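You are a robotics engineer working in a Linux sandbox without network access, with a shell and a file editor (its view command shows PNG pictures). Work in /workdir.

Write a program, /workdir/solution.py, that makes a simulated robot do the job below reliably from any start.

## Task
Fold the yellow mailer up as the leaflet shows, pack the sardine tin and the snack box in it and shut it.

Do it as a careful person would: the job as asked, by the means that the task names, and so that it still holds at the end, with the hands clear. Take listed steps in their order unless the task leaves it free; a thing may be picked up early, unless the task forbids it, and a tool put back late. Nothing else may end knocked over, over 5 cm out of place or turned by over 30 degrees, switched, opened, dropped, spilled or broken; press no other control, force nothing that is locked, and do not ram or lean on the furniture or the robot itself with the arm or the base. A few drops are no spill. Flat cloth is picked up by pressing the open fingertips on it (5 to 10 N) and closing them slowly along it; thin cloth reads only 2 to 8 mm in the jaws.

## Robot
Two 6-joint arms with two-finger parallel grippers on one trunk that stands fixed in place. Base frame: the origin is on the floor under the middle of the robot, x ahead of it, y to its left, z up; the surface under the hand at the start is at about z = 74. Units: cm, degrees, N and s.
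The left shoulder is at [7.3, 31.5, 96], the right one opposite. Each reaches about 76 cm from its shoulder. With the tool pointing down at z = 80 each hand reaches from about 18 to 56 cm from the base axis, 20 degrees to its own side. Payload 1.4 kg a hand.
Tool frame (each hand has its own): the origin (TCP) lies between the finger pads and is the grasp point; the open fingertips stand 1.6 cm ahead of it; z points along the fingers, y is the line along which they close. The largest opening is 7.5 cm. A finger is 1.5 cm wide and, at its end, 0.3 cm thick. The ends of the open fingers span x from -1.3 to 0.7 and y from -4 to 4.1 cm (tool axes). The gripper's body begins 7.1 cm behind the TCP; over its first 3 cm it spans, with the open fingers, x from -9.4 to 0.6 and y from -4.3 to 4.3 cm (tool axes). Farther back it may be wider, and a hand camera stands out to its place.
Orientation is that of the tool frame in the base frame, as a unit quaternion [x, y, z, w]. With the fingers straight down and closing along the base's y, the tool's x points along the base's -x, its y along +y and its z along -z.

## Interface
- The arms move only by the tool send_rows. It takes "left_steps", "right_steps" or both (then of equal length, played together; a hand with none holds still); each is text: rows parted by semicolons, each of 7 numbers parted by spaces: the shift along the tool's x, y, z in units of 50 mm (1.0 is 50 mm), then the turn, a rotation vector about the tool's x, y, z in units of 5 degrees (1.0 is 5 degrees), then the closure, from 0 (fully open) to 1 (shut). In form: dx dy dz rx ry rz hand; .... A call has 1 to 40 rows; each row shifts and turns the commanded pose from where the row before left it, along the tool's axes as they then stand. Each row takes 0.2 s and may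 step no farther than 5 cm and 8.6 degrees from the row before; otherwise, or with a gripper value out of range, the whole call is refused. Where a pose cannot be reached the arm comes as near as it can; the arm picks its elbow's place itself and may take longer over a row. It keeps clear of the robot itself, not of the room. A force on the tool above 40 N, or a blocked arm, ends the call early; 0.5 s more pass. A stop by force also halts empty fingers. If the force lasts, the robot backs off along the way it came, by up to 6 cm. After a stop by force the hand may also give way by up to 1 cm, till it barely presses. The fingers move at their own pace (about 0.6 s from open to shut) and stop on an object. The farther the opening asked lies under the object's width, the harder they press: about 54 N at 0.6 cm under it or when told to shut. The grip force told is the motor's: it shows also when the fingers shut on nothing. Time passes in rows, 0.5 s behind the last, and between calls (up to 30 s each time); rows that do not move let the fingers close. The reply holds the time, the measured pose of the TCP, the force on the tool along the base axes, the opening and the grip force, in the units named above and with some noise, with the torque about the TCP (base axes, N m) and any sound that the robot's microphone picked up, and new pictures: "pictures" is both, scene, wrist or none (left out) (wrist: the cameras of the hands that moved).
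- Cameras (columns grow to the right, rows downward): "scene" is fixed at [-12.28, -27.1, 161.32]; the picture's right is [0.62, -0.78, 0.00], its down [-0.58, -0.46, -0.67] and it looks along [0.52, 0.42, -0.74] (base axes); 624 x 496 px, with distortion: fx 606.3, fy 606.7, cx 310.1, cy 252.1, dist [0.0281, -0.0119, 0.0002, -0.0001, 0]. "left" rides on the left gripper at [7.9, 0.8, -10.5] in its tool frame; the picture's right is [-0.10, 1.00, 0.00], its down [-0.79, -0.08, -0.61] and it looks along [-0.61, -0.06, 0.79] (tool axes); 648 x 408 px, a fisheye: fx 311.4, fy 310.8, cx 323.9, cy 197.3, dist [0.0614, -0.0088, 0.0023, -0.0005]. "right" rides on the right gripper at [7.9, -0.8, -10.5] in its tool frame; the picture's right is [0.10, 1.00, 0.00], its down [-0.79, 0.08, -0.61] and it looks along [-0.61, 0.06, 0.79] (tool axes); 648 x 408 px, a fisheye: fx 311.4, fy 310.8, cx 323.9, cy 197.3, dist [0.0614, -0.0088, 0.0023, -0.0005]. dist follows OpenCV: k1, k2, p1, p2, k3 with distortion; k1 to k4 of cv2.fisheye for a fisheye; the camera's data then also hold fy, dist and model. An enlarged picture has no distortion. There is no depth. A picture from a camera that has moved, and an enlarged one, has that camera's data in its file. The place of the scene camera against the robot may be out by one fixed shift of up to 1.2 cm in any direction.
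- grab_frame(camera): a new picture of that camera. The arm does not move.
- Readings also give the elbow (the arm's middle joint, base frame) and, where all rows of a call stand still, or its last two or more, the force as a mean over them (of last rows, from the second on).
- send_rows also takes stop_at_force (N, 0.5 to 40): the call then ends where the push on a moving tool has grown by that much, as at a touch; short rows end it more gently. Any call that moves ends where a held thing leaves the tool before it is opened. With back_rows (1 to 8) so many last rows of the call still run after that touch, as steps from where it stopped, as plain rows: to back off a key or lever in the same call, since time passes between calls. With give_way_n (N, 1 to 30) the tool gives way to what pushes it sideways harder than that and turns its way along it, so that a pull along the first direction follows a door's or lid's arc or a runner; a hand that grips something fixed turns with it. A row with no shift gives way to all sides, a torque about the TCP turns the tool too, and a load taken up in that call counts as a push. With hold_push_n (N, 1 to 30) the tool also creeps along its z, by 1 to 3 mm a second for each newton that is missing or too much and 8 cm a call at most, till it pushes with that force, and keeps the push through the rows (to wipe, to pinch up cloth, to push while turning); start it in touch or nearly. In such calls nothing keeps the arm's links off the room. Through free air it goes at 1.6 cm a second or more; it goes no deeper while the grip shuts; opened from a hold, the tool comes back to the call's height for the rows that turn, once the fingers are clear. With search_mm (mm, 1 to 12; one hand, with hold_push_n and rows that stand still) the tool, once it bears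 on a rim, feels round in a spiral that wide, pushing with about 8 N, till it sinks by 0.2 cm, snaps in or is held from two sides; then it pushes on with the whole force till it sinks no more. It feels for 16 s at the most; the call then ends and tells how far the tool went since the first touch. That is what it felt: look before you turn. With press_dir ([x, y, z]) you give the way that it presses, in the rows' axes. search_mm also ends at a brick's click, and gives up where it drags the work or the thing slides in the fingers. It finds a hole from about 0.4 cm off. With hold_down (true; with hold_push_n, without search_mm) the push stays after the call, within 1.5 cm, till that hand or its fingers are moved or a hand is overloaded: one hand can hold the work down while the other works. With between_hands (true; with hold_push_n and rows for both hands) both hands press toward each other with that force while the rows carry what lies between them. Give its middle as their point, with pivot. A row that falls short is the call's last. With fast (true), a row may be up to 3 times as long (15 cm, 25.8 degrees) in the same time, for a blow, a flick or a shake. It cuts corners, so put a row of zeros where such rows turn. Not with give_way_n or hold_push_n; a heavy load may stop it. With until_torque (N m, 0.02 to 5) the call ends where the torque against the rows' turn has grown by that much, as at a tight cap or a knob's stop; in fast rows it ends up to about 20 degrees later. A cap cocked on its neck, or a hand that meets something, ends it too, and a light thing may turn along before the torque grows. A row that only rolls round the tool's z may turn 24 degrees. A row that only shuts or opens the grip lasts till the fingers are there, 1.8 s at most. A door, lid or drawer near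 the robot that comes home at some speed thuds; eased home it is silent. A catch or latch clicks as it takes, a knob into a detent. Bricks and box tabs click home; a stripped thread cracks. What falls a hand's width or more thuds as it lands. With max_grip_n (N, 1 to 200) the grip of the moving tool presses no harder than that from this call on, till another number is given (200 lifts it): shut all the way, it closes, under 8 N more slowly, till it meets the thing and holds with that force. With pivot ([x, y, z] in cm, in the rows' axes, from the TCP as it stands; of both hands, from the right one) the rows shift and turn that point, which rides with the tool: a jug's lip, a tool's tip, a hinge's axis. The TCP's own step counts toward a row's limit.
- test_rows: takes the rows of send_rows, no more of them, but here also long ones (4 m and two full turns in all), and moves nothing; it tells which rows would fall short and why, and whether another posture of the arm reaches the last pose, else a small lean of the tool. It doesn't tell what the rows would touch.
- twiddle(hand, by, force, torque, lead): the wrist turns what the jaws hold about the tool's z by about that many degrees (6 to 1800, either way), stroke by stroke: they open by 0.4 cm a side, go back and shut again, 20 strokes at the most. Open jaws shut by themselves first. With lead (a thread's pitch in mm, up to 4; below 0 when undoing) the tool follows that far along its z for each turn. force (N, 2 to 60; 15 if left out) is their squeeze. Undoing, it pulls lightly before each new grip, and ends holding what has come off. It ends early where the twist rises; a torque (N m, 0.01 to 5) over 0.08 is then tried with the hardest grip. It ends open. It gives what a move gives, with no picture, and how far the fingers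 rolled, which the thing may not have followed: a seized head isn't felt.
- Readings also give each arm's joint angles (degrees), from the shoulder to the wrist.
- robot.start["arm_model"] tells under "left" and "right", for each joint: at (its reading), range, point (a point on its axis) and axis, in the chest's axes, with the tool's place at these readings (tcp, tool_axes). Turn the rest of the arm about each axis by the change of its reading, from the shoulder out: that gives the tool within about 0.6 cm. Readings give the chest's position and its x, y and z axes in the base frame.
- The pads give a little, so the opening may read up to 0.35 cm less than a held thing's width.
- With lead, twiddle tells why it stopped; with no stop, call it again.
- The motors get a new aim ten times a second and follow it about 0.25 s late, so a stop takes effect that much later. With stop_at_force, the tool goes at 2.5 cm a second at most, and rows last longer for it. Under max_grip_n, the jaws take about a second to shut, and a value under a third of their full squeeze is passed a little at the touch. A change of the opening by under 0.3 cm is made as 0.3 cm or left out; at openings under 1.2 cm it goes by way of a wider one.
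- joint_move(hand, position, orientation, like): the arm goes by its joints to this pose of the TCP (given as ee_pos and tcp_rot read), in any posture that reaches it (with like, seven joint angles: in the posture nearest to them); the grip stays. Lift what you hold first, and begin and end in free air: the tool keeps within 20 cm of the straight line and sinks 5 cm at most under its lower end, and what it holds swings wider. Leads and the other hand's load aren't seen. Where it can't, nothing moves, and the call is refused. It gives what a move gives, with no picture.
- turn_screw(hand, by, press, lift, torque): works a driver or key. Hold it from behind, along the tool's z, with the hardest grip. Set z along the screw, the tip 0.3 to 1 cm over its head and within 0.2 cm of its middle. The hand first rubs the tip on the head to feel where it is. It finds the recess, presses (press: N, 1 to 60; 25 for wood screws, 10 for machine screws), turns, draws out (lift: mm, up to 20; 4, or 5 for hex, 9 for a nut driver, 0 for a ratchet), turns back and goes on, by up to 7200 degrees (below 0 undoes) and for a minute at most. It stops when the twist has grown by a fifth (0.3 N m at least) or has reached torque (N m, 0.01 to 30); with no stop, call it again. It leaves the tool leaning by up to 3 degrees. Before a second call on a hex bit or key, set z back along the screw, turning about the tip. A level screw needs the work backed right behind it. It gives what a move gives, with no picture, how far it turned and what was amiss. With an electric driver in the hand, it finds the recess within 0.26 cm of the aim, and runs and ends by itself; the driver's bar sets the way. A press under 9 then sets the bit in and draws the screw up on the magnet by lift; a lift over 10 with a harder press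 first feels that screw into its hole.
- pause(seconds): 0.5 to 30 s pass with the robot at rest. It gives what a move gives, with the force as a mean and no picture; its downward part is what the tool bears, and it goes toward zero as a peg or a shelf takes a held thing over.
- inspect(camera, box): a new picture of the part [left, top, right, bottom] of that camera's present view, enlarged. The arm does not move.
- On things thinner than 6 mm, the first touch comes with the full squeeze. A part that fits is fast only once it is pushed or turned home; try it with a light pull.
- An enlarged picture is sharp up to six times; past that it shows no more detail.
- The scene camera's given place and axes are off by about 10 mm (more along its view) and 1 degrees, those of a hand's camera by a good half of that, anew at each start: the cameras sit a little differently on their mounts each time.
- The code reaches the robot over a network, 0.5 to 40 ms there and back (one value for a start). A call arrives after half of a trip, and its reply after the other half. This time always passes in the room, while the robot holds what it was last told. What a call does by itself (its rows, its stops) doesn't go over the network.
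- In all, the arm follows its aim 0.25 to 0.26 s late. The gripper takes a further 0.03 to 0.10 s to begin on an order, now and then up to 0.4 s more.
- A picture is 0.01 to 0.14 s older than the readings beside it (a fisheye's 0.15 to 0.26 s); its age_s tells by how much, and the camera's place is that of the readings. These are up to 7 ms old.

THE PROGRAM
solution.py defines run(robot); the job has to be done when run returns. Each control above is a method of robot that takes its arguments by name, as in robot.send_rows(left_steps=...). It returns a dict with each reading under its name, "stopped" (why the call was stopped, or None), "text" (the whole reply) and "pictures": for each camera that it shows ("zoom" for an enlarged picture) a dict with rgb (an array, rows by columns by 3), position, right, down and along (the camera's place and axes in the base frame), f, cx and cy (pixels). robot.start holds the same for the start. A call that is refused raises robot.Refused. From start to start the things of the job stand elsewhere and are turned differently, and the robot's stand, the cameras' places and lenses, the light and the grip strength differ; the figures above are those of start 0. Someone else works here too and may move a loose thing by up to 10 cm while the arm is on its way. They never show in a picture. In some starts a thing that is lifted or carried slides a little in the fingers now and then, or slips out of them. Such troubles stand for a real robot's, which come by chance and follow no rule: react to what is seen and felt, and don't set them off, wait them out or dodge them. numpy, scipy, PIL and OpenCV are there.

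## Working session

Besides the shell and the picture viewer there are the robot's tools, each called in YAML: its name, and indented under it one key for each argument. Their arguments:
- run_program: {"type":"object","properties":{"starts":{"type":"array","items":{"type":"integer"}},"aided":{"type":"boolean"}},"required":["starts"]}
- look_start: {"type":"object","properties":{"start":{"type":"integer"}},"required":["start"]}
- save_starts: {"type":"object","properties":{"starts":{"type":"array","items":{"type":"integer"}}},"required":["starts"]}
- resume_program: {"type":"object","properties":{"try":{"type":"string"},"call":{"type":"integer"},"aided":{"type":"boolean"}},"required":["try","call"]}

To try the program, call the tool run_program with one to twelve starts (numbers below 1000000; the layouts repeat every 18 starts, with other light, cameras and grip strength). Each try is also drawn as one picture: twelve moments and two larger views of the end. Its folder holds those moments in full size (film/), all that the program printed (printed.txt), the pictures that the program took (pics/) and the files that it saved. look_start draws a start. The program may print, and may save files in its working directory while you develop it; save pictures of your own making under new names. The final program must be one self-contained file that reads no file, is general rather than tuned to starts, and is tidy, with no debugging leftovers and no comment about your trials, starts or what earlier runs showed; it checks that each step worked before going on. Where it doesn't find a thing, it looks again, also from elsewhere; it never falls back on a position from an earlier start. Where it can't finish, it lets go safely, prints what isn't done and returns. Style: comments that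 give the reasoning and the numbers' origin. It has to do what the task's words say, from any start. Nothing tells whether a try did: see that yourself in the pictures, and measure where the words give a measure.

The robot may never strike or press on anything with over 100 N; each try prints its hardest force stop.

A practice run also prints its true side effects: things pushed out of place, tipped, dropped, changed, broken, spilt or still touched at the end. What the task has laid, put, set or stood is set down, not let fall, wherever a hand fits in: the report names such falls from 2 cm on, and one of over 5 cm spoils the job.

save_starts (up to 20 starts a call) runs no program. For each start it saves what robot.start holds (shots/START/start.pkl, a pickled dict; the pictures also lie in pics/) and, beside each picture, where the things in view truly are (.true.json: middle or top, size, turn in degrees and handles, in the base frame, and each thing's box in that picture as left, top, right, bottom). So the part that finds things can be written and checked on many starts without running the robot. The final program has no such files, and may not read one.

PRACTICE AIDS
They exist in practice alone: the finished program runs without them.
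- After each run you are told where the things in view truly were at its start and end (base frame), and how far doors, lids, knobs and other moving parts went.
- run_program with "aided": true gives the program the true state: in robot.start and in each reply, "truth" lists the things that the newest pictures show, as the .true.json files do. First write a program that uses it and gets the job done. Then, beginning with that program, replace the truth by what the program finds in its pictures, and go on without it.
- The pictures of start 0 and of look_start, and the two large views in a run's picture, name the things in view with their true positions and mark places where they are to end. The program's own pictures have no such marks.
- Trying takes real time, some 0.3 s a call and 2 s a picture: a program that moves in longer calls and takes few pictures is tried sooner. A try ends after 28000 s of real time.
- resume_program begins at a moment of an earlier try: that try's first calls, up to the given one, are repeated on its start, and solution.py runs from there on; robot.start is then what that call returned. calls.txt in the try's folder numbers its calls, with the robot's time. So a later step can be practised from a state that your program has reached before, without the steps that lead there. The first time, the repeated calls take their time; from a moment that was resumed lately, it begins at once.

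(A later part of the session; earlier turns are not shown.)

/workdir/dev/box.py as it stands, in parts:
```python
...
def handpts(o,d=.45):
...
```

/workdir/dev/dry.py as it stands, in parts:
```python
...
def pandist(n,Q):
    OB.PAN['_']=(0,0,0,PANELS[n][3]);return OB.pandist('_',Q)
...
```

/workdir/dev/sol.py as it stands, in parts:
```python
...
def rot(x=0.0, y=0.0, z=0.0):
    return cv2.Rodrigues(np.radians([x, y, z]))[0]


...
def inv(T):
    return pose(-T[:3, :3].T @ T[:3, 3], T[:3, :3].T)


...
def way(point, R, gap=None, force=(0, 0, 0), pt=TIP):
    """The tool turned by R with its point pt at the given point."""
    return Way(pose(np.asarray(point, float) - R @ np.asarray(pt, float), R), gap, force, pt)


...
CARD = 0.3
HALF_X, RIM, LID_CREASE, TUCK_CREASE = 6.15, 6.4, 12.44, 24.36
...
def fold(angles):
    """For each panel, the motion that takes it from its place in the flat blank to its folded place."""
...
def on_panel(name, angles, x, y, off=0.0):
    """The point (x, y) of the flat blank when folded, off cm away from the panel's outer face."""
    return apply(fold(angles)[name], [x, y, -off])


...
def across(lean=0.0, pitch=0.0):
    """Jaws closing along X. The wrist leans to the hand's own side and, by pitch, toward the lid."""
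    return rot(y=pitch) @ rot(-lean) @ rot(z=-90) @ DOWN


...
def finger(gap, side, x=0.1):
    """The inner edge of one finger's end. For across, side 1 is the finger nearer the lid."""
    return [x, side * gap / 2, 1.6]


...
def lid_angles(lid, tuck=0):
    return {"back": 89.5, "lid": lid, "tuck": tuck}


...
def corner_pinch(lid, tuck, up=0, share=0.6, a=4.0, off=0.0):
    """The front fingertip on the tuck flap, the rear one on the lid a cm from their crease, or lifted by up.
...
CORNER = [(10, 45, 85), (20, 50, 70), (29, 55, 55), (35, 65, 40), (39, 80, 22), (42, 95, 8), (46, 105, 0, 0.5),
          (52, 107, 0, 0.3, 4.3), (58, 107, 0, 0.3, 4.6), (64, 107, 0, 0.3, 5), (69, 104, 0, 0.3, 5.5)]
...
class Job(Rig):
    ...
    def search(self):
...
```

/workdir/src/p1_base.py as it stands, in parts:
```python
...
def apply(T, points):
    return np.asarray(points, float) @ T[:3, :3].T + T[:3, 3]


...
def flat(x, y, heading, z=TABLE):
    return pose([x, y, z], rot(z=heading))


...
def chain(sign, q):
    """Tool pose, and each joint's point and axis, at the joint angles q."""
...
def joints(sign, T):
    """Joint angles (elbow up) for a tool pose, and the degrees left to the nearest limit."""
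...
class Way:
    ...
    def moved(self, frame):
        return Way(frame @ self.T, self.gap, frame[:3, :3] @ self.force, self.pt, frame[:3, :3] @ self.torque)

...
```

run_program:
  starts: [19,23]
  aided: true

```text
start 19: the program ran to its end; ended at 1138 s after 810 calls; force stops 1, the hardest at 40 N; side effects: none; picture: runs/075_start19/film.png
truly, at the start (base frame, cm): yellow mailer middle [32.8, -5.6, 74.1], turned -96.0 degrees; sardine tin middle [54.8, 18.3, 75.0], turned -156.0 degrees; yellow mailer inside top [33.2, -5.7, 74.3], turned -96.0 degrees; snack box middle [62.7, -32.1, 75.0], turned -28.0 degrees; yellow mailer right wall top middle [30.9, -22.5, 74.1], turned to 0.0 degrees (shut 90.0, open 0.0); yellow mailer right inner wall middle [30.5, -25.9, 74.1], turned to 0.0 degrees (shut 90.0, open 0.0); yellow mailer right outer wall middle [31.3, -19.0, 74.1], turned to 0.0 degrees (shut 90.0, open 0.0); yellow mailer right back ear middle [40.5, -19.3, 74.1], turned to 0.0 degrees (shut 90.0, open 0.0); yellow mailer right front ear middle [22.3, -17.3, 74.1], turned to -0.0 degrees (shut 90.0, open 0.0); saltine stack middle [45.2, 43.2, 78.3], turned -83.0 degrees; yellow mailer right lid wing middle [49.9, -19.2, 74.1], turned to 0.0 degrees (shut 90.0, open 0.0); tomato paste can middle [45.2, 52.0, 78.3], turned -83.0 degrees; yellow mailer back wall middle [42.1, -6.7, 74.1], turned to -0.0 degrees (shut 90.0, open 0.0); yellow mailer front wall middle [23.6, -4.6, 74.1], turned to 0.0 degrees (shut 90.0, open 0.0); yellow mailer lid middle [51.1, -7.7, 74.1], turned to -0.0 degrees (shut 90.0, open 0.0); salsa jar middle [54.0, 43.2, 78.0], turned -97.0 degrees
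truly, at the end (base frame, cm): yellow mailer middle [32.0, 2.8, 74.1], turned -121.0 degrees; sardine tin middle [33.0, 2.4, 75.3], turned 59.0 degrees; yellow mailer inside top [32.4, 2.6, 74.3], turned -121.0 degrees; snack box middle [33.9, 2.2, 77.3], turned -121.0 degrees; saltine stack middle [45.2, 43.2, 78.3], turned -83.0 degrees; tomato paste can middle [45.2, 52.0, 78.3], turned -83.0 degrees; salsa jar middle [54.0, 43.2, 78.0], turned -97.0 degrees; yellow mailer left lid wing middle [36.4, 10.8, 82.0], turned to 91.5 degrees (shut 90.0, open 0.0); yellow mailer left wall top middle [37.1, 11.4, 80.4], turned to 90.7 degrees (shut 90.0, open 0.0); saltine stack middle [54.0, 52.0, 78.3], turned -97.0 degrees; drying sachet pack middle [49.2, -56.0, 79.2], turned -83.0 degrees; yellow mailer left outer wall middle [37.3, 11.7, 77.3], turned to 89.6 degrees (shut 90.0, open 0.0); yellow mailer tuck flap middle [26.4, 6.1, 86.7], turned to 46.6 degrees (shut 90.0, open 0.0); yellow mailer right wall top middle [26.9, -5.8, 80.5], turned to 89.0 degrees (shut 90.0, open 0.0); yellow mailer right lid wing middle [27.1, -4.8, 82.0], turned to 95.0 degrees (shut 90.0, open 0.0); yellow mailer right outer wall middle [26.7, -6.1, 77.3], turned to 89.6 degrees (shut 90.0, open 0.0)
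truly, parts that move: yellow mailer right wall top turns from 90 (shut) to 0 (open) degrees: 0 at the start, 0 to 90.4 on the way, 89 at the end; yellow mailer right inner wall turns from 90 (shut) to 0 (open) degrees: 0 at the start, 0 to 110.1 on the way, 90.4 at the end; yellow mailer right outer wall turns from 90 (shut) to 0 (open) degrees: 0 at the start, 0 to 90.5 on the way, 89.6 at the end; yellow mailer right back ear turns from 90 (shut) to 0 (open) degrees: 0 at the start, -12.9 to 154.7 on the way, 89.6 at the end; yellow mailer right front ear turns from 90 (shut) to 0 (open) degrees: -0 at the start, -0 to 165.1 on the way, 89.5 at the end; yellow mailer right lid wing turns from 90 (shut) to 0 (open) degrees: 0 at the start, 0 to 160.1 on the way, 95 at the end; yellow mailer back wall turns from 90 (shut) to 0 (open) degrees: -0 at the start, -0 to 142.1 on the way, 91.2 at the end; yellow mailer front wall turns from 90 (shut) to 0 (open) degrees: 0 at the start, 0 to 114.5 on the way, 90.7 at the end
Trying to raise the front wall: stopped in row 11 (left hand): the force on the tool passed its limit at 40 N (the readings are from after the stop); the commanded pose is now the measured one.
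Trying to shut the lid: the lid crease is bent by only 57 degrees.
Trying to shut the lid: the lid crease is bent by only 56 degrees.
Trying to shut the lid: the lid crease is bent by only 58 degrees.
Trying to shut the lid: an arm could not go on.
Trying to shut the lid: an arm could not go on.

start 23: the program ran to its end; ended at 1066 s after 738 calls; force stops 0; side effects: store stack was pushed out of place; picture: runs/075_start23/film.png
truly, at the start (base frame, cm): yellow mailer middle [33.3, -17.0, 74.1], turned -127.0 degrees; sardine tin middle [49.4, 14.5, 75.0], turned 140.0 degrees; yellow mailer inside top [33.7, -17.2, 74.3], turned -127.0 degrees; snack box middle [70.7, -37.0, 75.0], turned 70.0 degrees; tomato paste can middle [50.2, 42.0, 78.3], turned -83.0 degrees; saltine stack middle [50.2, 33.2, 78.3], turned -83.0 degrees; yellow mailer right outer wall middle [25.3, -27.8, 74.1], turned to 0.0 degrees (shut 90.0, open 0.0); yellow mailer right wall top middle [23.2, -30.6, 74.1], turned to 0.0 degrees (shut 90.0, open 0.0); yellow mailer right back ear middle [33.1, -32.7, 74.1], turned to 0.0 degrees (shut 90.0, open 0.0); yellow mailer right inner wall middle [21.2, -33.4, 74.1], turned to 0.0 degrees (shut 90.0, open 0.0); yellow mailer right front ear middle [18.4, -21.7, 74.1], turned to -0.0 degrees (shut 90.0, open 0.0); yellow mailer back wall middle [40.8, -22.5, 74.1], turned to -0.0 degrees (shut 90.0, open 0.0); yellow mailer front wall middle [25.9, -11.4, 74.1], turned to 0.0 degrees (shut 90.0, open 0.0); yellow mailer right lid wing middle [41.3, -37.3, 74.1], turned to 0.0 degrees (shut 90.0, open 0.0); saltine stack middle [59.0, 42.0, 78.3], turned -97.0 degrees; yellow mailer lid middle [48.1, -28.0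, 74.1], turned to -0.0 degrees (shut 90.0, open 0.0)
truly, at the end (base frame, cm): tomato paste can middle [50.2, 42.0, 78.3], turned -83.0 degrees; yellow mailer right wall top middle [40.8, -12.8, 80.5], turned to 88.8 degrees (shut 90.0, open 0.0); saltine stack middle [59.0, 42.0, 78.3], turned -97.0 degrees; yellow mailer right outer wall middle [40.8, -13.1, 77.3], turned to 89.6 degrees (shut 90.0, open 0.0); yellow mailer right inner wall middle [40.8, -12.4, 77.4], turned to 90.6 degrees (shut 90.0, open 0.0); yellow mailer right lid wing middle [40.9, -11.9, 77.9], turned to 90.6 degrees (shut 90.0, open 0.0); salsa jar middle [61.2, 33.1, 78.0], turned -83.0 degrees; yellow mailer left wall top middle [42.3, 7.2, 80.5], turned to 88.8 degrees (shut 90.0, open 0.0); yellow mailer left outer wall middle [42.3, 7.6, 77.3], turned to 89.6 degrees (shut 90.0, open 0.0); yellow mailer left inner wall middle [42.2, 6.8, 77.4], turned to 90.5 degrees (shut 90.0, open 0.0); yellow mailer left lid wing middle [42.2, 6.2, 77.9], turned to 94.1 degrees (shut 90.0, open 0.0); saltine stack middle [62.7, 24.5, 78.3], turned -81.0 degrees; storage caddy middle [56.2, 59.5, 77.0], turned -90.0 degrees; yellow mailer lid middle [41.6, -2.8, 80.2], turned to 91.2 degrees (shut 90.0, open 0.0); tomato paste can middle [67.8, 33.2, 78.3], turned -97.0 degrees; salsa jar middle [67.8, 42.0, 78.0], turned -83.0 degrees
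truly, parts that move: yellow mailer right outer wall turns from 90 (shut) to 0 (open) degrees: 0 at the start, -0.2 to 90.4 on the way, 89.6 at the end; yellow mailer right wall top turns from 90 (shut) to 0 (open) degrees: 0 at the start, 0 to 89.7 on the way, 88.8 at the end; yellow mailer right back ear turns from 90 (shut) to 0 (open) degrees: 0 at the start, -13.5 to 158.6 on the way, 89.6 at the end; yellow mailer right inner wall turns from 90 (shut) to 0 (open) degrees: 0 at the start, 0 to 110 on the way, 90.6 at the end; yellow mailer right front ear turns from 90 (shut) to 0 (open) degrees: -0 at the start, -0 to 159.9 on the way, 89.5 at the end; yellow mailer back wall turns from 90 (shut) to 0 (open) degrees: -0 at the start, -0.2 to 142.4 on the way, 91.1 at the end; yellow mailer front wall turns from 90 (shut) to 0 (open) degrees: 0 at the start, 0 to 113.9 on the way, 89.3 at the end; yellow mailer right lid wing turns from 90 (shut) to 0 (open) degrees: 0 at the start, 0 to 161.8 on the way, 90.6 at the end
Trying to lock the right wall: the right wall doesn't fold double.
```

```bash
cd /workdir && dev/sm 75 19 23 | cut -c1-170; dev/lg 75 19 | grep -E 'tuck_in|shut:|fold_tuck' | head -52 | cut -c1-175
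```

```text
== 19
SURVEY [4, 4] rms 0.66 err [ 0.41 -0.06] -0.1 cpu 1
ROOM {'far': 65, 'left': 38, 'right': -43}
SURVEY [10, 10] rms 0.86 err [ 0.2  -0.36] 0.1 cpu 2
TROUBLE raise the front wall | stopped in row 11 (left hand): the force on the tool passed its limit at 40 N (the readings are from after the ['raise_
SHOWN 33
SHOWN 42
  MEASURE err(0.04,-0.00,0.1) prior(0.4,-0.1,-2) lid 1>1.8/0.1 tuck 0>5.6/-0.3 135 0.7
TROUBLE shut the lid | the lid crease is bent by only 57 degrees ['shut:1321', 'require:990']
  MEASURE err(0.45,0.60,-0.1) prior(4.6,-0.7,11) lid 90>56.4/53.9 61 0.54
TROUBLE shut the lid | the lid crease is bent by only 56 degrees ['shut:1321', 'require:990']
  MEASURE err(4.77,-0.73,13.3) prior(4.8,-0.7,13) lid 90>90.0/54.1 73 0.34 REJECTED
  MEASURE err(0.14,0.29,0.9) prior(4.8,-0.7,13) lid 90>58.4/54.1 101 0.5
TROUBLE shut the lid | the lid crease is bent by only 58 degrees ['shut:1321', 'require:990']
  MEASURE err(0.27,-0.02,-0.2) prior(0.1,0.3,1) lid 58>58.6/54.1 tuck 90>42.1/46.6 130 0.7
TROUBLE shut the lid | an arm could not go on ['shut:1307', 'place_backstop:1278']
  MEASURE err(0.31,0.03,0.1) prior(0.3,-0.0,-0) lid 59>58.6/54.1 tuck 42>42.6/46.6 127 0.72
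TROUBLE shut the lid | an arm could not go on ['shut:1307', 'place_backstop:1278']
GAVE UP shut the lid
END L54 rW95 T47 t 1138
== 23
SURVEY [3, 4] rms 0.54 err [-0.84 -0.2 ] 1.4 cpu 1
ROOM {'far': 69, 'left': 29, 'right': -52}
SURVEY [9, 10] rms 0.78 err [-0.41  0.8 ] 1.2 cpu 3
TROUBLE lock the right wall | the right wall doesn't fold double ['roll_side:1230', 'lock_side:1251']
  MEASURE err(-0.14,-0.01,-0.6) prior(-0.2,-0.2,-0) back 84>79.5/80.0 right outer 48>0.9/0.0 right inner 55>-1.6/0.0 right top 35>14.0/0.2 131 0.74
SHOWN 35
SHOWN 41
DONE
END lW94 t 1066
#628 fold_tuck:1290 t893 L(6.4,9.3,24.5)F(-8,1,-1) o4.0 | BW90 FW90 rW95 dM(-0.0,0.0,-0)
#629 fold_tuck:1291 t894 L(6.4,5.2,21.4)F(7,-1,-0) o4.0 | BW90 FW90 rW95 dM(-0.0,0.0,-0)
#630 fold_tuck:1291 t895 L(6.3,5.2,21.4) o4.0 | BW90 FW90 rW95 dM(-0.0,0.0,-0)
#631 fold_tuck:1291 t895 L(6.3,5.3,21.5) o4.0 | BW90 FW90 rW95 dM(-0.0,0.0,-0)
#634 fold_tuck:1295 t903 L(2.5,5.2,19.0)e(-0.6,-0.1,0.0)F(-2,0,5) o0.25 | BW90 FW90 L5 rW95 T74 dM(0.5,0.0,-2)
#636 fold_tuck:1297 t909 L(3.9,5.2,20.9) o0.22 | BW90 FW90 L2 rW95 T41 dM(0.3,-0.1,-1)
#638 fold_tuck:1299 t911 L(0.4,12.6,24.7) o3.02 | BW90 FW90 L2 rW95 dM(0.3,-0.1,-1)
#639 tuck_in:1327 t917 L(5.8,-3.2,23.2)F(-6,6,-4) o7.49 | BW90 FW90 L2 rW95 T40 dM(0.3,-0.1,-1)
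#640 tuck_in:1328 t917 L(4.3,-3.1,21.4)e(-0.0,-0.1,-0.4)F(4,-4,2) o7.49 | BW90 FW90 L2 rW95 T40 dM(0.3,-0.1,-1)
#641 tuck_in:1328 t918 L(4.3,-3.2,21.8) o7.49 | BW90 FW90 L2 rW95 T40 dM(0.3,-0.1,-1)
#642 tuck_in:1328 t919 L(4.0,-2.8,21.9) o7.49 | BW90 FW90 L2 rW95 T40 dM(0.3,-0.1,-1)
#643 tuck_in:1333 t921 L(1.7,-2.8,20.4)e(0.4,0.2,-0.1) o7.16 R(7.2,-1.3,3.3)e(0.3,-0.1,0.2) o0.0 | BW91 FW90 L9 rW95 T47 dM(0.3,-0.1,-1)
#644 tuck_in:1333 t921 L(1.5,-2.8,20.3) o7.16 R(7.0,-1.1,3.2) o0.0 | BW91 FW90 L10 rW95 T48 dM(0.3,-0.1,-1)
#645 tuck_in:1333 t923 L(-1.0,-2.8,18.7)e(0.2,0.2,-0.4) o7.16 R(7.2,-1.1,3.1) o0.0 | BW91 FW90 L22 rW95 T51 dM(0.4,-0.1,-1)
#646 tuck_in:1333 t924 L(-3.2,-2.8,17.1)e(-0.1,0.2,-0.4) o6.88 R(7.3,-1.1,3.1) o0.0 | BW91 FW90 L33 rW95 T51 dM(0.5,-0.1,-1)
#647 tuck_in:1333 t925 L(-3.2,-2.8,17.1)e(-0.1,0.2,-0.4) o6.88 R(7.3,-1.3,3.0) o0.0 | BW91 FW90 L33 rW95 T50 dM(0.5,-0.1,-1)
#648 tuck_in:1333 t927 L(-4.3,-2.7,15.7) o6.55 R(7.0,-1.2,3.0) o0.0 | BW91 FW90 L39 rW95 T53 dM(0.4,-0.2,-1)
#649 tuck_in:1333 t928 L(-5.0,-2.6,14.0)e(-0.4,0.4,-0.2)F(-3,1,5) o6.08 R(7.3,-1.1,3.0) o0.0 | BW91 FW90 L46 rW95 T57 dM(0.6,-0.2,-1)
#650 tuck_in:1333 t928 L(-5.0,-2.6,14.0)e(-0.5,0.4,-0.2) o6.08 R(7.3,-1.2,3.0) o0.0 | BW91 FW90 L46 rW95 T58 dM(0.5,-0.2,-1)
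#651 tuck_in:1333 t930 L(-5.1,-2.9,12.9)e(-0.8,0.1,0.1)F(-8,6,2) o5.44 R(7.4,-1.2,3.0) o0.0 | BW91 FW90 L50 rW95 T66 dM(0.6,-0.3,-0)
#652 tuck_in:1333 t930 L(-5.2,-2.9,12.7)e(-0.9,0.1,-0.1)F(-7,4,2) o5.44 R(7.4,-1.2,3.0) o0.0 | BW91 FW90 L50 rW95 T67 dM(0.6,-0.3,-0)
#653 tuck_in:1333 t931 L(-5.3,-2.9,11.4)e(-1.0,0.1,-0.3)F(1,-4,5) o4.97 R(7.3,-1.2,3.0) o0.0 | BW91 FW90 L54 rW95 T82 dM(0.4,-0.3,-0)
#654 tuck_in:1333 t932 L(-5.2,-2.9,11.3)e(-0.9,0.1,-0.3)F(-1,-3,4) o4.97 R(7.3,-1.2,3.0) o0.0 | BW91 FW90 L54 rW95 T85 dM(0.4,-0.3,-0)
#655 tuck_in:1333 t933 L(-4.9,-3.0,10.1)e(-0.2,0.0,-0.3) o4.97 R(7.8,-1.4,3.1)e(0.5,-0.2,0.0)F(8,-0,-2) o0.0 | BW91 FW90 L59 rW95 T90 dM(0.9,-0.5,-0) sar[41.0, -2.8, 75.3],86
#656 tuck_in:1333 t934 L(-4.8,-3.0,10.2) o4.97 R(7.8,-1.4,3.1)e(0.6,-0.2,0.0)F(5,0,-1) o0.0 | BW90 FW90 L59 rW95 T90 dM(0.9,-0.5,-0)
#657 tuck_in:1333 t934 L(-5.3,-3.0,9.3) o5.29 R(7.3,-1.3,3.1)e(0.6,-0.1,0.0)F(6,-1,-1) o0.0 | BW91 FW90 L63 rW95 T94 dM(0.4,-0.5,-0)
#658 tuck_in:1333 t935 L(-5.3,-3.0,9.3) o5.29 R(7.3,-1.3,3.1)e(0.6,-0.1,0.0)F(7,1,-2) o0.0 | BW91 FW90 L63 rW95 T96 dM(0.4,-0.5,-0)
#659 tuck_in:1333 t937 L(-5.6,-3.1,8.3)e(-0.4,-0.1,0.2)F(-5,-0,4) o5.65 R(7.1,-1.4,3.1)e(0.4,-0.2,-0.0)F(5,-1,-1) o0.0 | BW91 FW91 L67 rW95 T95 dM(0.3,-0.6,-0)
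#660 tuck_in:1333 t937 L(-5.6,-3.1,8.2)e(-0.4,-0.1,0.1)F(-5,-0,4) o5.65 R(7.2,-1.4,3.2)e(0.5,-0.2,0.1)F(7,-2,-2) o0.0 | BW91 FW91 L68 rW95 T95 dM(0.3,-0.6,-0)
#661 tuck_in:1333 t939 L(-5.9,-3.1,7.5)e(-0.4,-0.1,0.3)F(-7,2,5) o6.08 R(7.3,-1.4,3.1)e(0.5,-0.2,0.0)F(8,-1,-0) o0.0 | BW91 FW91 L71 rW95 T93 dM(0.3,-0.6,-0)
#662 tuck_in:1333 t939 L(-6.0,-3.0,7.1)e(-0.5,-0.0,-0.0)F(-8,1,5) o6.12 R(7.3,-1.4,3.1)e(0.5,-0.2,0.0)F(7,-2,-0) o0.0 | BW91 FW91 L73 rW95 T91 dM(0.3,-0.6,-0)
#663 tuck_in:1333 t940 L(-5.8,-3.0,7.0)F(-11,4,4) o6.08 R(7.4,-1.4,3.2)e(0.6,-0.2,0.1) o0.0 | BW90 FW91 L74 rW95 T90 dM(0.4,-0.6,-0)
#664 tuck_in:1333 t941 L(-5.8,-3.1,7.0)F(-7,2,5) o6.12 R(7.4,-1.3,3.1)e(0.6,-0.1,0.0)F(6,-1,-1) o0.0 | BW90 FW91 L74 rW95 T90 dM(0.4,-0.6,-0)
#665 tuck_in:1333 t942 L(-6.0,-3.1,6.9)F(-8,1,5) o6.44 R(7.2,-1.3,3.1)e(0.6,-0.1,0.0)F(7,-1,-1) o0.0 | BW91 FW91 L78 rW95 T83 dM(0.3,-0.6,-0)
#666 tuck_in:1333 t943 L(-6.1,-3.1,6.7)F(-8,1,5) o6.44 R(7.2,-1.3,3.1)e(0.5,-0.1,-0.0)F(5,-2,2) o0.0 | BW91 FW91 L81 rW95 T80 dM(0.3,-0.6,-0)
#667 tuck_in:1333 t944 L(-6.3,-3.1,6.4)e(0.5,-0.1,-0.2)F(-5,-0,5) o7.16 R(7.1,-1.2,3.1)F(9,-2,0) o0.0 | BW91 FW91 L84 rW95 T70 dM(0.2,-0.5,-0)
#668 tuck_in:1333 t945 L(-6.5,-3.1,6.4)e(0.3,-0.1,-0.2)F(-6,1,3) o7.16 R(6.9,-1.2,3.1)F(9,1,-3) o0.0 | BW91 FW91 L84 rW95 T68 dM(-0.0,-0.5,-0)
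#669 tuck_in:1333 t945 L(-6.3,-3.1,6.4)e(0.7,-0.1,0.1) o7.49 R(7.1,-1.1,3.1)F(6,-0,-0) o0.0 | BW91 FW91 L85 rW95 T64 dM(0.2,-0.4,1)
#670 tuck_in:1333 t946 L(-6.3,-3.1,6.3)e(0.7,-0.1,0.0)F(-3,-1,5) o7.49 R(7.1,-1.1,3.1)F(7,-1,2) o0.0 | BW91 FW91 L85 rW95 T63 dM(0.2,-0.4,1)
#671 tuck_in:1337 t948 L(-7.4,-2.9,9.8)e(-0.4,0.1,-0.5)F(4,-4,-1) o7.49 | BW91 FW91 L71 rW95 T57 dM(-1.6,-0.2,1) sar[38.4, -2.4, 75.3],87 sna[38.5, -1.9, 77.3],-92
#672 shut:1310 t949 L(-5.0,-0.1,11.8)e(-1.5,-0.1,-0.2)F(1,-4,3) o2.05 | BW90 FW91 L65 rW95 T54 dM(-1.7,0.1,1)
#673 shut:1310 t949 L(-4.9,0.1,11.9)e(-1.4,0.1,-0.1)F(-7,3,0) o2.05 | BW90 FW91 L64 rW95 T54 dM(-1.7,0.1,1)
#674 shut:1310 t950 L(-4.9,0.2,11.9)e(-1.4,0.2,-0.1)F(-11,5,2) o2.09 | BW90 FW91 L64 rW95 T54 dM(-1.6,0.1,1)
#675 shut:1312 t952 L(-3.7,1.0,6.9)e(-0.2,1.0,0.3)F(-3,-2,12) o2.09 | BW91 FW91 L87 rW95 T40 dM(-1.4,0.3,-2)
#676 shut:1312 t953 L(-3.7,0.9,6.8)e(-0.2,0.9,0.2)F(-4,-1,20) o2.09 | BW91 FW91 L87 rW95 T36 dM(-1.4,0.3,-2)
#677 shut:1314 t954 L(-1.3,0.6,8.6)e(2.2,0.6,-0.4) o2.02 | BW91 FW91 L76 rW95 T42 dM(-1.6,0.3,-3)
TROUBLE shut the lid | the lid crease is bent by only 57 degrees ['shut:1321', 'require:990']
#693 tuck_in:1327 t989 L(-7.6,-3.0,15.5)e(-0.1,-0.0,-0.6) o7.49 | BW91 FW91 L53 rW95 T42 dM(-0.1,-0.0,0)
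#694 tuck_in:1328 t989 L(-7.5,-2.9,13.5)e(-0.2,0.1,-0.7) o7.49 | BW91 FW91 L54 rW95 T45 dM(-0.1,-0.0,0)
#695 tuck_in:1328 t990 L(-7.4,-3.1,13.9) o7.49 | BW91 FW91 L54 rW95 T45 dM(-0.1,-0.0,0)
#696 tuck_in:1328 t991 L(-7.4,-2.9,13.6)e(-0.1,0.1,-0.5) o7.49 | BW91 FW91 L54 rW95 T45 dM(-0.1,-0.0,0)
#697 tuck_in:1333 t993 L(-7.3,-2.6,12.6)e(-0.1,0.4,-0.3) o7.2 R(6.9,-1.2,3.2) o0.0 | BW91 FW91 L56 rW95 T50 dM(-0.1,-0.0,0)
```

```bash
cd /workdir && for a in "73 2" "73 6" "73 7" "75 23" "75 19"; do echo "== $a"; dev/lg $a | grep -E 'tuck_in:1333|shut:1277' | head -26 | python3 -c "
import sys,re
o=[]
for l in sys.stdin:
    m=re.search(r'L\((.*?),(.*?),(.*?)\).*? o([\d.]+) .*\|.* L(\d+).*? T(\d+)',l)
    if m: o.append(f'({m[1]},{m[3]} o{m[4]} L{m[5]} T{m[6]})')
print(' '.join(o[3:20]))"; done; cat > /tmp/a.py <<'EOF'
from vw import *
for r in CORNER:
    w=corner_pinch(*r);tip=on_panel('tuck',lid_angles(*r[:2]),30.12,0);print(r,w.point,round(w.gap,2),'pitch',round(np.degrees(np.arctan2(-w.T[0,2],-w.T[2,2])),0),w.force,'end',tip[[0,2]],'rear',apply(w.T,finger(w.gap,1,.6))[[0,2]])
EOF
dev/py /tmp/a.py
```

```text
== 73 2
(-1.0,19.3 o7.18 L19 T51) (-3.3,17.4 o6.88 L29 T54) (-4.5,15.8 o6.56 L37 T57) (-5.4,14.0 o6.0 L44 T65) (-5.3,13.8 o6.0 L44 T68) (-4.9,12.7 o5.48 L45 T85) (-4.7,12.6 o5.48 L44 T90) (-4.4,11.5 o4.94 L48 T105) (-4.9,10.3 o4.92 L54 T106) (-5.3,9.2 o5.26 L59 T104) (-5.4,8.4 o5.58 L62 T104) (-5.3,7.3 o6.12 L65 T108) (-4.7,7.6 o5.88 L64 T114) (-4.7,7.6 o5.88 L64 T114) (-5.5,7.0 o6.34 L76 T101) (-5.6,6.6 o6.32 L80 T98) (-6.3,6.3 o7.22 L85 T94)
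== 73 6
(-1.1,19.2 o7.18 L19 T52) (-2.8,17.7 o6.87 L26 T59) (-4.7,15.4 o6.57 L39 T58) (-4.7,15.4 o6.57 L39 T58) (-5.1,14.2 o6.01 L42 T66) (-5.1,14.1 o6.01 L42 T67) (-4.9,12.7 o5.5 L45 T84) (-5.0,12.7 o5.5 L45 T85) (-4.5,11.4 o4.98 L48 T102) (-4.9,10.4 o4.98 L54 T103) (-4.8,9.2 o5.25 L58 T110) (-4.8,8.1 o5.52 L62 T112) (-4.9,7.4 o6.07 L64 T111) (-4.9,7.4 o6.07 L64 T111) (-4.9,7.6 o6.03 L65 T109) (-5.1,7.4 o6.05 L68 T107) (-5.8,6.6 o6.34 L82 T97)
== 73 7
(-3.1,17.5 o6.86 L31 T50) (-4.6,15.6 o6.58 L40 T54) (-5.2,14.0 o5.98 L45 T61) (-5.3,14.0 o5.98 L46 T61) (-5.4,12.8 o5.46 L49 T73) (-5.3,12.8 o5.46 L48 T75) (-4.4,11.5 o4.93 L50 T103) (-4.7,10.3 o4.93 L56 T104) (-5.0,9.3 o5.25 L61 T102) (-5.1,8.6 o5.56 L62 T104) (-5.3,7.1 o6.09 L68 T105) (-4.9,7.6 o5.95 L66 T107) (-5.0,7.4 o5.95 L70 T105) (-5.4,6.7 o6.26 L81 T97) (-5.4,6.7 o6.26 L81 T97) (-5.9,6.6 o7.17 L82 T96) (-6.0,6.6 o7.17 L83 T96)
== 75 23
(-3.2,17.4 o6.88 L29 T55) (-4.4,15.7 o6.58 L37 T60) (-5.1,14.1 o6.0 L42 T67) (-5.1,14.0 o6.0 L42 T68) (-4.9,12.7 o5.45 L44 T83) (-4.8,12.6 o5.45 L45 T86) (-4.5,11.3 o4.92 L48 T103) (-4.7,10.5 o4.9 L53 T104) (-5.1,9.2 o5.24 L58 T103) (-5.1,8.5 o5.63 L61 T105) (-5.1,7.7 o6.07 L63 T106) (-5.0,7.4 o6.07 L64 T108) (-5.1,7.2 o6.1 L70 T104) (-5.2,7.1 o6.1 L72 T103) (-5.7,6.6 o6.39 L81 T98) (-5.7,6.7 o6.42 L81 T98) (-6.3,6.6 o7.22 L82 T97)
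== 75 19
(-3.2,17.1 o6.88 L33 T51) (-3.2,17.1 o6.88 L33 T50) (-4.3,15.7 o6.55 L39 T53) (-5.0,14.0 o6.08 L46 T57) (-5.0,14.0 o6.08 L46 T58) (-5.1,12.9 o5.44 L50 T66) (-5.2,12.7 o5.44 L50 T67) (-5.3,11.4 o4.97 L54 T82) (-5.2,11.3 o4.97 L54 T85) (-4.9,10.1 o4.97 L59 T90) (-4.8,10.2 o4.97 L59 T90) (-5.3,9.3 o5.29 L63 T94) (-5.3,9.3 o5.29 L63 T96) (-5.6,8.3 o5.65 L67 T95) (-5.6,8.2 o5.65 L68 T95) (-5.9,7.5 o6.08 L71 T93) (-6.0,7.1 o6.12 L73 T91)
(10, 45, 85) [ 1.31 -3.   20.47] 7.23 pitch -26.0 [-0.31  0.   -0.13] end [-0.36 21.66] rear [ 7.81 23.65]
(20, 50, 70) [-1.19 -3.   19.11] 7.11 pitch -23.0 [-0.49  0.   -0.53] end [-3.12 19.83] rear [ 5.33 21.94]
(29, 55, 55) [-3.14 -3.   17.48] 6.97 pitch -20.0 [-0.14  0.   -1.08] end [-5.19 17.72] rear [ 3.41 19.85]
(35, 65, 40) [-4.22 -3.   15.8 ] 6.66 pitch -16.0 [ 0.58  0.   -1.77] end [-6.25 15.46] rear [ 2.19 17.59]
(39, 80, 22) [-4.54 -3.   14.13] 6.09 pitch -9.0 [ 1.56  0.   -2.45] end [-6.35 13.15] rear [ 1.49 15.06]
(42, 95, 8) [-4.35 -3.   12.79] 5.43 pitch -5.0 [ 2.08  0.   -2.67] end [-5.77 11.29] rear [ 1.06 13.23]
(46, 105, 0, 0.5) [-4.25 -3.   11.65] 4.93 pitch -5.0 [ 2.15  0.   -2.76] end [-5.26  9.86] rear [ 0.66 12.1 ]
(52, 107, 0, 0.3, 4.3) [-4.62 -3.   10.47] 5.02 pitch -9.0 [ 1.44  0.   -2.52] end [-5.37  8.56] rear [ 0.33 11.3 ]
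(58, 107, 0, 0.3, 4.6) [-4.98 -3.    9.32] 5.23 pitch -13.0 [ 1.54  0.   -2.19] end [-5.53  7.33] rear [ 0.11 10.5 ]
(64, 107, 0, 0.3, 5) [-5.22 -3.    8.13] 5.52 pitch -16.0 [ 1.63  0.   -1.85] end [-5.56  6.1 ] rear [0.08 9.66]
(69, 104, 0, 0.3, 5.5) [-5.52 -3.    7.16] 6.07 pitch -17.0 [ 1.62  0.   -1.52] end [-5.79  5.12] rear [0.29 8.93]
```

```bash
cd /workdir && dev/lg 75 19 677 760 | grep -vE 'fly|MEASURE' | cut -c1-165 | awk 'NR<=46'; for a in "73 2" "73 6" "73 7" "75 23"; do dev/lg $a | grep -E 'tuck_in:1333|shut:1277' | head -22 | grep -oE 'dM\([^,]*' | tr -d 'dM(' | tr '\n' ' '; echo; done
```

```text
#677 shut:1314 t954 L(-1.3,0.6,8.6)e(2.2,0.6,-0.4) o2.02 | BW91 FW91 L76 rW95 T42 dM(-1.6,0.3,-3)
#678 remove_backstop:1282 t959 R(-2.1,-27.2,13.8) o2.99 | BW91 FW91 L69 rW95 T42 dM(-1.7,0.3,-3)
#679 locate:980 t960 L(-5.2,8.4,20.0) o7.49 | FW91 L54 rW95 T42 dM(-2.3,0.4,-3)
TROUBLE shut the lid | the lid crease is bent by only 57 degrees ['shut:1321', 'require:990']
#683 withdraw:1536 t968 R(-1.9,-33.2,28.0) o2.99 | rW95 dM(-0.5,-0.1,-0)
#685 locate:980 t972 L(-5.6,8.0,19.8)e(0.2,-0.0,-0.5)F(-4,3,-2) o7.49 | BW91 FW91 L54 rW95 T42 dM(-0.5,-0.1,-0)
#689 place_backstop:1278 t980 R(8.7,-1.4,3.6) o0.0 | BW91 FW91 L54 rW95 dM(-0.1,-0.0,0)
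#690 place_backstop:1279 t981 R(6.7,-1.5,2.8)e(-0.2,-0.3,-0.3)F(5,-0,-4) o0.0 | BW91 FW91 L53 rW95 dM(-0.1,-0.0,0)
#691 place_backstop:1279 t982 R(6.7,-1.4,2.9)e(-0.2,-0.2,-0.2) o0.0 | BW91 FW91 L53 rW95 dM(-0.1,-0.0,0)
#692 place_backstop:1279 t983 R(6.9,-1.3,3.1) o0.0 | BW91 FW91 L53 rW95 dM(-0.1,-0.0,0)
#693 tuck_in:1327 t989 L(-7.6,-3.0,15.5)e(-0.1,-0.0,-0.6) o7.49 | BW91 FW91 L53 rW95 T42 dM(-0.1,-0.0,0)
#694 tuck_in:1328 t989 L(-7.5,-2.9,13.5)e(-0.2,0.1,-0.7) o7.49 | BW91 FW91 L54 rW95 T45 dM(-0.1,-0.0,0)
#695 tuck_in:1328 t990 L(-7.4,-3.1,13.9) o7.49 | BW91 FW91 L54 rW95 T45 dM(-0.1,-0.0,0)
#696 tuck_in:1328 t991 L(-7.4,-2.9,13.6)e(-0.1,0.1,-0.5) o7.49 | BW91 FW91 L54 rW95 T45 dM(-0.1,-0.0,0)
#697 tuck_in:1333 t993 L(-7.3,-2.6,12.6)e(-0.1,0.4,-0.3) o7.2 R(6.9,-1.2,3.2) o0.0 | BW91 FW91 L56 rW95 T50 dM(-0.1,-0.0,0)
#698 tuck_in:1333 t994 L(-7.3,-2.5,12.6)e(-0.1,0.5,-0.3) o7.2 R(7.0,-1.1,3.2) o0.0 | BW91 FW91 L56 rW95 T50 dM(-0.1,-0.0,0)
#699 tuck_in:1333 t995 L(-7.2,-2.3,12.6)e(-0.1,0.7,-0.0) o7.2 R(6.9,-1.1,3.2) o0.0 | BW91 FW91 L56 rW95 T50 dM(-0.1,-0.0,0)
#700 tuck_in:1333 t996 L(-7.3,-2.6,12.7)e(-0.1,0.4,0.1) o7.2 R(7.0,-1.1,3.2) o0.0 | BW91 FW91 L56 rW95 T50 dM(-0.1,-0.0,0)
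#701 tuck_in:1333 t997 L(-7.1,-2.7,12.2)e(-0.1,0.3,-0.0) o6.91 R(6.9,-1.2,3.2) o0.0 | BW91 FW91 L57 rW95 T51 dM(-0.1,-0.0,0)
#702 tuck_in:1333 t999 L(-6.8,-2.6,12.0)e(0.0,0.4,0.3) o6.59 R(6.7,-1.2,3.1) o0.0 | BW91 FW91 L58 rW95 T53 dM(-0.1,-0.0,0)
#703 tuck_in:1333 t999 L(-6.8,-2.6,11.7)e(-0.0,0.4,-0.0) o6.59 R(6.7,-1.2,3.0) o0.0 | BW91 FW91 L59 rW95 T54 dM(-0.1,-0.0,0)
#704 tuck_in:1333 t1001 L(-6.1,-2.9,11.2) o6.01 R(7.0,-1.2,3.0) o0.0 | BW91 FW91 L62 rW95 T57 dM(0.1,-0.0,0)
#705 tuck_in:1333 t1002 L(-6.0,-2.9,10.3)e(-0.5,0.1,0.1) o5.44 R(7.0,-1.2,3.0) o0.0 | BW91 FW91 L66 rW95 T63 dM(0.1,-0.0,0)
#706 tuck_in:1333 t1003 L(-6.1,-2.9,10.2)e(-0.6,0.1,-0.0) o5.44 R(7.0,-1.2,3.0) o0.0 | BW90 FW91 L66 rW95 T64 dM(0.1,-0.0,0)
#707 tuck_in:1333 t1004 L(-6.0,-2.9,9.6)e(-1.0,0.1,-0.4)F(-6,2,1) o4.97 R(7.1,-1.2,3.0) o0.0 | BW90 FW91 L69 rW95 T70 dM(0.2,-0.1,0)
#708 tuck_in:1333 t1005 L(-5.9,-2.9,9.6)e(-1.0,0.1,-0.4)F(-7,2,1) o5.0 R(7.1,-1.2,3.0) o0.0 | BW90 FW91 L69 rW95 T72 dM(0.2,-0.1,0)
#709 tuck_in:1333 t1005 L(-5.6,-2.7,9.6)e(-0.8,0.3,-0.3)F(-9,4,1) o4.97 R(7.5,-1.3,3.1)e(0.6,-0.1,-0.0) o0.0 | BW90 FW91 L69 rW95 T73 dM(0.5,-0.0,-1)
#710 tuck_in:1333 t1006 L(-5.5,-2.7,9.6)e(-0.7,0.3,-0.3)F(-6,2,3) o5.0 R(7.5,-1.3,3.0)e(0.7,-0.1,-0.1)F(9,1,-4) o0.0 | BW90 FW91 L69 rW95 T75 dM(0.5,-0.0,-1)
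#711 tuck_in:1333 t1007 L(-5.9,-2.8,9.3)e(-0.9,0.2,0.0)F(-10,3,4) o5.33 R(7.0,-1.4,3.0)e(0.7,-0.2,-0.1) o0.0 | BW90 FW91 L73 rW95 T72 dM(0.1,-0.0,-1)
#712 tuck_in:1333 t1008 L(-5.9,-2.8,9.0)e(-1.0,0.2,-0.3)F(-10,5,2) o5.36 R(7.0,-1.4,2.9)e(0.8,-0.2,-0.2)F(7,-1,0) o0.0 | BW90 FW91 L75 rW95 T72 dM(0.1,-0.0,-1)
#713 tuck_in:1333 t1008 L(-6.4,-2.9,7.5)e(-1.2,0.1,-0.7) o5.36 R(7.0,-1.3,2.9)e(0.8,-0.1,-0.2)F(7,-0,-2) o0.0 | BW90 FW91 L82 rW95 T72 dM(0.1,-0.0,-1)
#714 tuck_in:1333 t1009 L(-6.5,-2.8,7.4)e(-1.3,0.2,-0.7)F(-7,-1,2) o5.36 R(7.1,-1.3,3.0)e(0.9,-0.1,-0.1)F(11,0,-5) o0.0 | BW90 FW91 L82 rW95 T72 dM(-0.0,-0.0,-2)
#715 tuck_in:1333 t1010 L(-6.7,-2.9,6.9)e(-1.1,0.1,-0.3)F(-8,1,2) o6.16 R(6.9,-1.3,2.9)e(0.9,-0.1,-0.2)F(8,-0,-1) o0.0 | BW90 FW91 L84 rW95 T70 dM(-0.2,-0.1,-1)
#716 tuck_in:1333 t1011 L(-6.7,-2.8,6.8)e(-1.2,0.2,-0.3)F(-11,2,2) o6.16 R(7.0,-1.4,2.8)e(1.0,-0.2,-0.3)F(8,0,-2) o0.0 | BW90 FW91 L84 rW95 T70 dM(-0.2,-0.1,-1)
#717 tuck_in:1333 t1012 L(-6.6,-3.0,6.9)e(-1.0,0.0,-0.1)F(-6,-1,3) o6.16 R(7.0,-1.4,2.8)e(1.0,-0.2,-0.3)F(6,1,-2) o0.0 | BW90 FW91 L84 rW95 T70 dM(-0.1,-0.1,-1)
#718 tuck_in:1333 t1013 L(-6.6,-2.9,6.8)e(-1.0,0.1,-0.2)F(-11,1,5) o6.16 R(7.0,-1.3,2.9)e(1.0,-0.1,-0.2)F(8,0,-3) o0.0 | BW91 FW91 L84 rW95 T70 dM(-0.1,-0.1,-1)
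#719 tuck_in:1333 t1014 L(-6.8,-2.9,6.8)e(-0.6,0.1,-0.1)F(-12,1,4) o6.16 R(6.9,-1.3,2.8)e(1.0,-0.1,-0.3)F(8,0,-2) o0.0 | BW91 FW91 L84 rW95 T70 dM(-0.2,-0.1,-1)
#720 tuck_in:1333 t1015 L(-6.8,-2.9,6.8)e(-0.6,0.1,-0.1)F(-10,-0,5) o6.16 R(6.8,-1.4,2.8)e(0.9,-0.2,-0.3)F(9,0,-2) o0.0 | BW91 FW91 L84 rW95 T70 dM(-0.2,-0.1,-1)
#721 tuck_in:1333 t1015 L(-6.8,-2.9,6.7)F(-11,1,5) o7.31 R(6.8,-1.3,2.8)e(0.8,-0.1,-0.3)F(9,-1,-1) o0.0 | BW91 FW91 L85 rW95 T68 dM(-0.3,-0.0,-1)
#722 tuck_in:1333 t1016 L(-6.9,-2.9,6.6)F(-10,2,6) o7.34 R(6.8,-1.3,2.8)e(0.8,-0.1,-0.3)F(9,-1,-1) o0.0 | BW91 FW91 L85 rW95 T68 dM(-0.3,-0.0,-1)
#723 tuck_in:1333 t1017 L(-6.9,-2.8,6.6)F(-9,1,10) o7.31 R(6.9,-1.3,2.8)e(0.8,-0.1,-0.3)F(7,-1,2) o0.0 | BW91 FW91 L85 rW95 T68 dM(-0.2,-0.0,-1)
#724 tuck_in:1333 t1018 L(-7.0,-2.8,6.5)F(-11,3,9) o7.31 R(6.9,-1.3,2.8)e(0.8,-0.1,-0.3)F(9,1,-1) o0.0 | BW91 FW91 L85 rW95 T67 dM(-0.2,-0.0,-1)
#725 tuck_in:1337 t1019 L(-8.5,-2.7,9.8)e(-1.5,0.3,-0.5) o7.27 | BW91 FW91 L73 rW95 T54 dM(-3.1,0.3,0) sar[35.8, -1.3, 75.3],83 sna[35.9, -0.9, 77.3],-97
#726 shut:1310 t1020 L(-6.5,0.3,11.8)e(-3.0,0.3,-0.2)F(-10,4,2) o2.02 | BW89 FW91 L65 rW95 T54 dM(-3.1,0.3,1)
#727 shut:1310 t1021 L(-6.0,0.0,12.1)e(-2.5,0.0,0.1)F(-11,3,3) o2.05 | BW89 FW91 L67 rW95 T54 dM(-3.1,0.3,1)t3
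#728 shut:1310 t1022 L(-5.6,0.4,12.1)e(-2.1,0.4,0.1)F(-14,4,4) o2.05 | BW89 FW91 L71 rW95 T54 dM(-2.9,0.4,-1)t7 sna[36.6, -0.9, 78.1],-97
0.0 -0.1 0.2 0.2 0.2 0.2 0.2 0.3 0.3 0.3 0.2 0.2 0.1 0.2 0.1 0.2 0.2 0.1 0.1 0.2 0.2 -0.0 
0.1 0.1 0.4 0.4 0.3 0.3 0.3 0.3 0.3 0.3 0.3 0.3 0.4 0.3 0.3 0.3 0.3 0.4 0.4 0.3 0.2 -0.0 
0.2 0.2 0.6 0.5 0.5 0.6 0.6 0.5 0.5 0.5 0.5 0.5 0.5 0.5 0.6 0.6 0.5 0.5 0.4 0.4 0.3 0.3 
0.4 0.3 0.4 0.5 0.5 0.5 0.5 0.5 0.5 0.4 0.5 0.4 0.5 0.5 0.5 0.5 0.5 0.5 0.5 0.5 0.5 0.5 
```

```bash
cd /workdir && cat > /tmp/a.py <<'EOF'
import sys;sys.path.insert(0,'/workdir/dev')
from dry import *
B=flat(41,-2.5,-4)
def tg(lid,angle,u,y,de,gap=.3):
    lying = way([TUCK_CREASE + u, y, CARD / 2], rot(y=90) @ across(90-de) @ rot(z=180), gap)
    return lying.moved(fold(lid_angles(lid, angle))["tuck"])
for u,y,de in((3.3,5.3,35),(3.3,6.5,35),(3.6,6.8,45),(3.8,6.5,55),(3.8,6,65),(4,4,80)):
  o=''
  for lid,T in((0,0),(0,80),(0,100),(0,112),(-10,112),(-25,45),(54,45)):
    w=tg(lid,T,u,y,de);q,m=joints(1,B@w.T);A={**lid_angles(lid,T),'left wing':93};F=fold(A)
    H=apply(w.T,OB.handpts(w.gap,.3)[:,:3]);Hb=apply(B,H);_,P,_=chain(1,q)
    o+=f" |{lid},{T}: m{m:.0f} w{pandist('left wing',apply(inv(F['left wing']),H)).min():.1f} x{min(Hb[:,0].min(),P[3][0]-4,P[4][0]-4):.0f}"
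  print((u,y,de),o)
w=tg(0,0,3.3,5.3,35);print(w.T[:3,:3].round(2))
for lid,T in((0,0),(0,80),(0,112),(54,45)): print(joints(1,B@tg(lid,T,3.3,5.3,35).T)[0])
EOF
dev/py /tmp/a.py
```

```text
(3.3, 5.3, 35)  |0,0: m12 w3.1 x43 |0,80: m17 w1.1 x28 |0,100: m-10 w0.0 x28 |0,112: m-23 w0.0 x29 |-10,112: m-9 w0.0 x30 |-25,45: m14 w2.4 x43 |54,45: m-39 w2.4 x18
(3.3, 6.5, 35)  |0,0: m15 w3.3 x44 |0,80: m17 w1.3 x28 |0,100: m-10 w0.4 x28 |0,112: m-24 w0.0 x29 |-10,112: m-9 w0.0 x30 |-25,45: m17 w2.7 x43 |54,45: m-40 w2.7 x18
(3.6, 6.8, 45)  |0,0: m15 w4.0 x44 |0,80: m15 w1.7 x25 |0,100: m-17 w0.5 x25 |0,112: m-32 w0.0 x26 |-10,112: m-16 w0.0 x27 |-25,45: m17 w3.4 x42 |54,45: m-49 w3.4 x15
(3.8, 6.5, 55)  |0,0: m13 w4.5 x44 |0,80: m14 w2.0 x22 |0,100: m-23 w0.6 x22 |0,112: m-38 w0.0 x23 |-10,112: m-22 w0.0 x24 |-25,45: m15 w3.9 x41 |54,45: m-56 w3.9 x13
(3.8, 6, 65)  |0,0: m11 w4.9 x44 |0,80: m15 w2.3 x20 |0,100: m-27 w0.6 x20 |0,112: m-43 w0.0 x21 |-10,112: m-26 w0.0 x22 |-25,45: m12 w4.3 x40 |54,45: m-59 w4.3 x11
(4, 4, 80)  |0,0: m-8 w6.4 x44 |0,80: m21 w3.0 x18 |0,100: m-28 w1.3 x18 |0,112: m-46 w0.7 x19 |-10,112: m-28 w0.7 x20 |-25,45: m6 w5.8 x40 |54,45: m-55 w5.8 x10
[[ 0.  -1.  -0. ]
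 [-0.6 -0.  -0.8]
 [ 0.8  0.  -0.6]]
[ -13.3   38.3   81.8   47.4  -54.  -106. ]
[-16.   33.1 135.7 -70.6 -43.2 -93. ]
[ -15.8   54.4  129.5 -110.8  -43.8  -84. ]
[ -20.6   59.4  150.8 -126.5  -38.5  -86.9]
```

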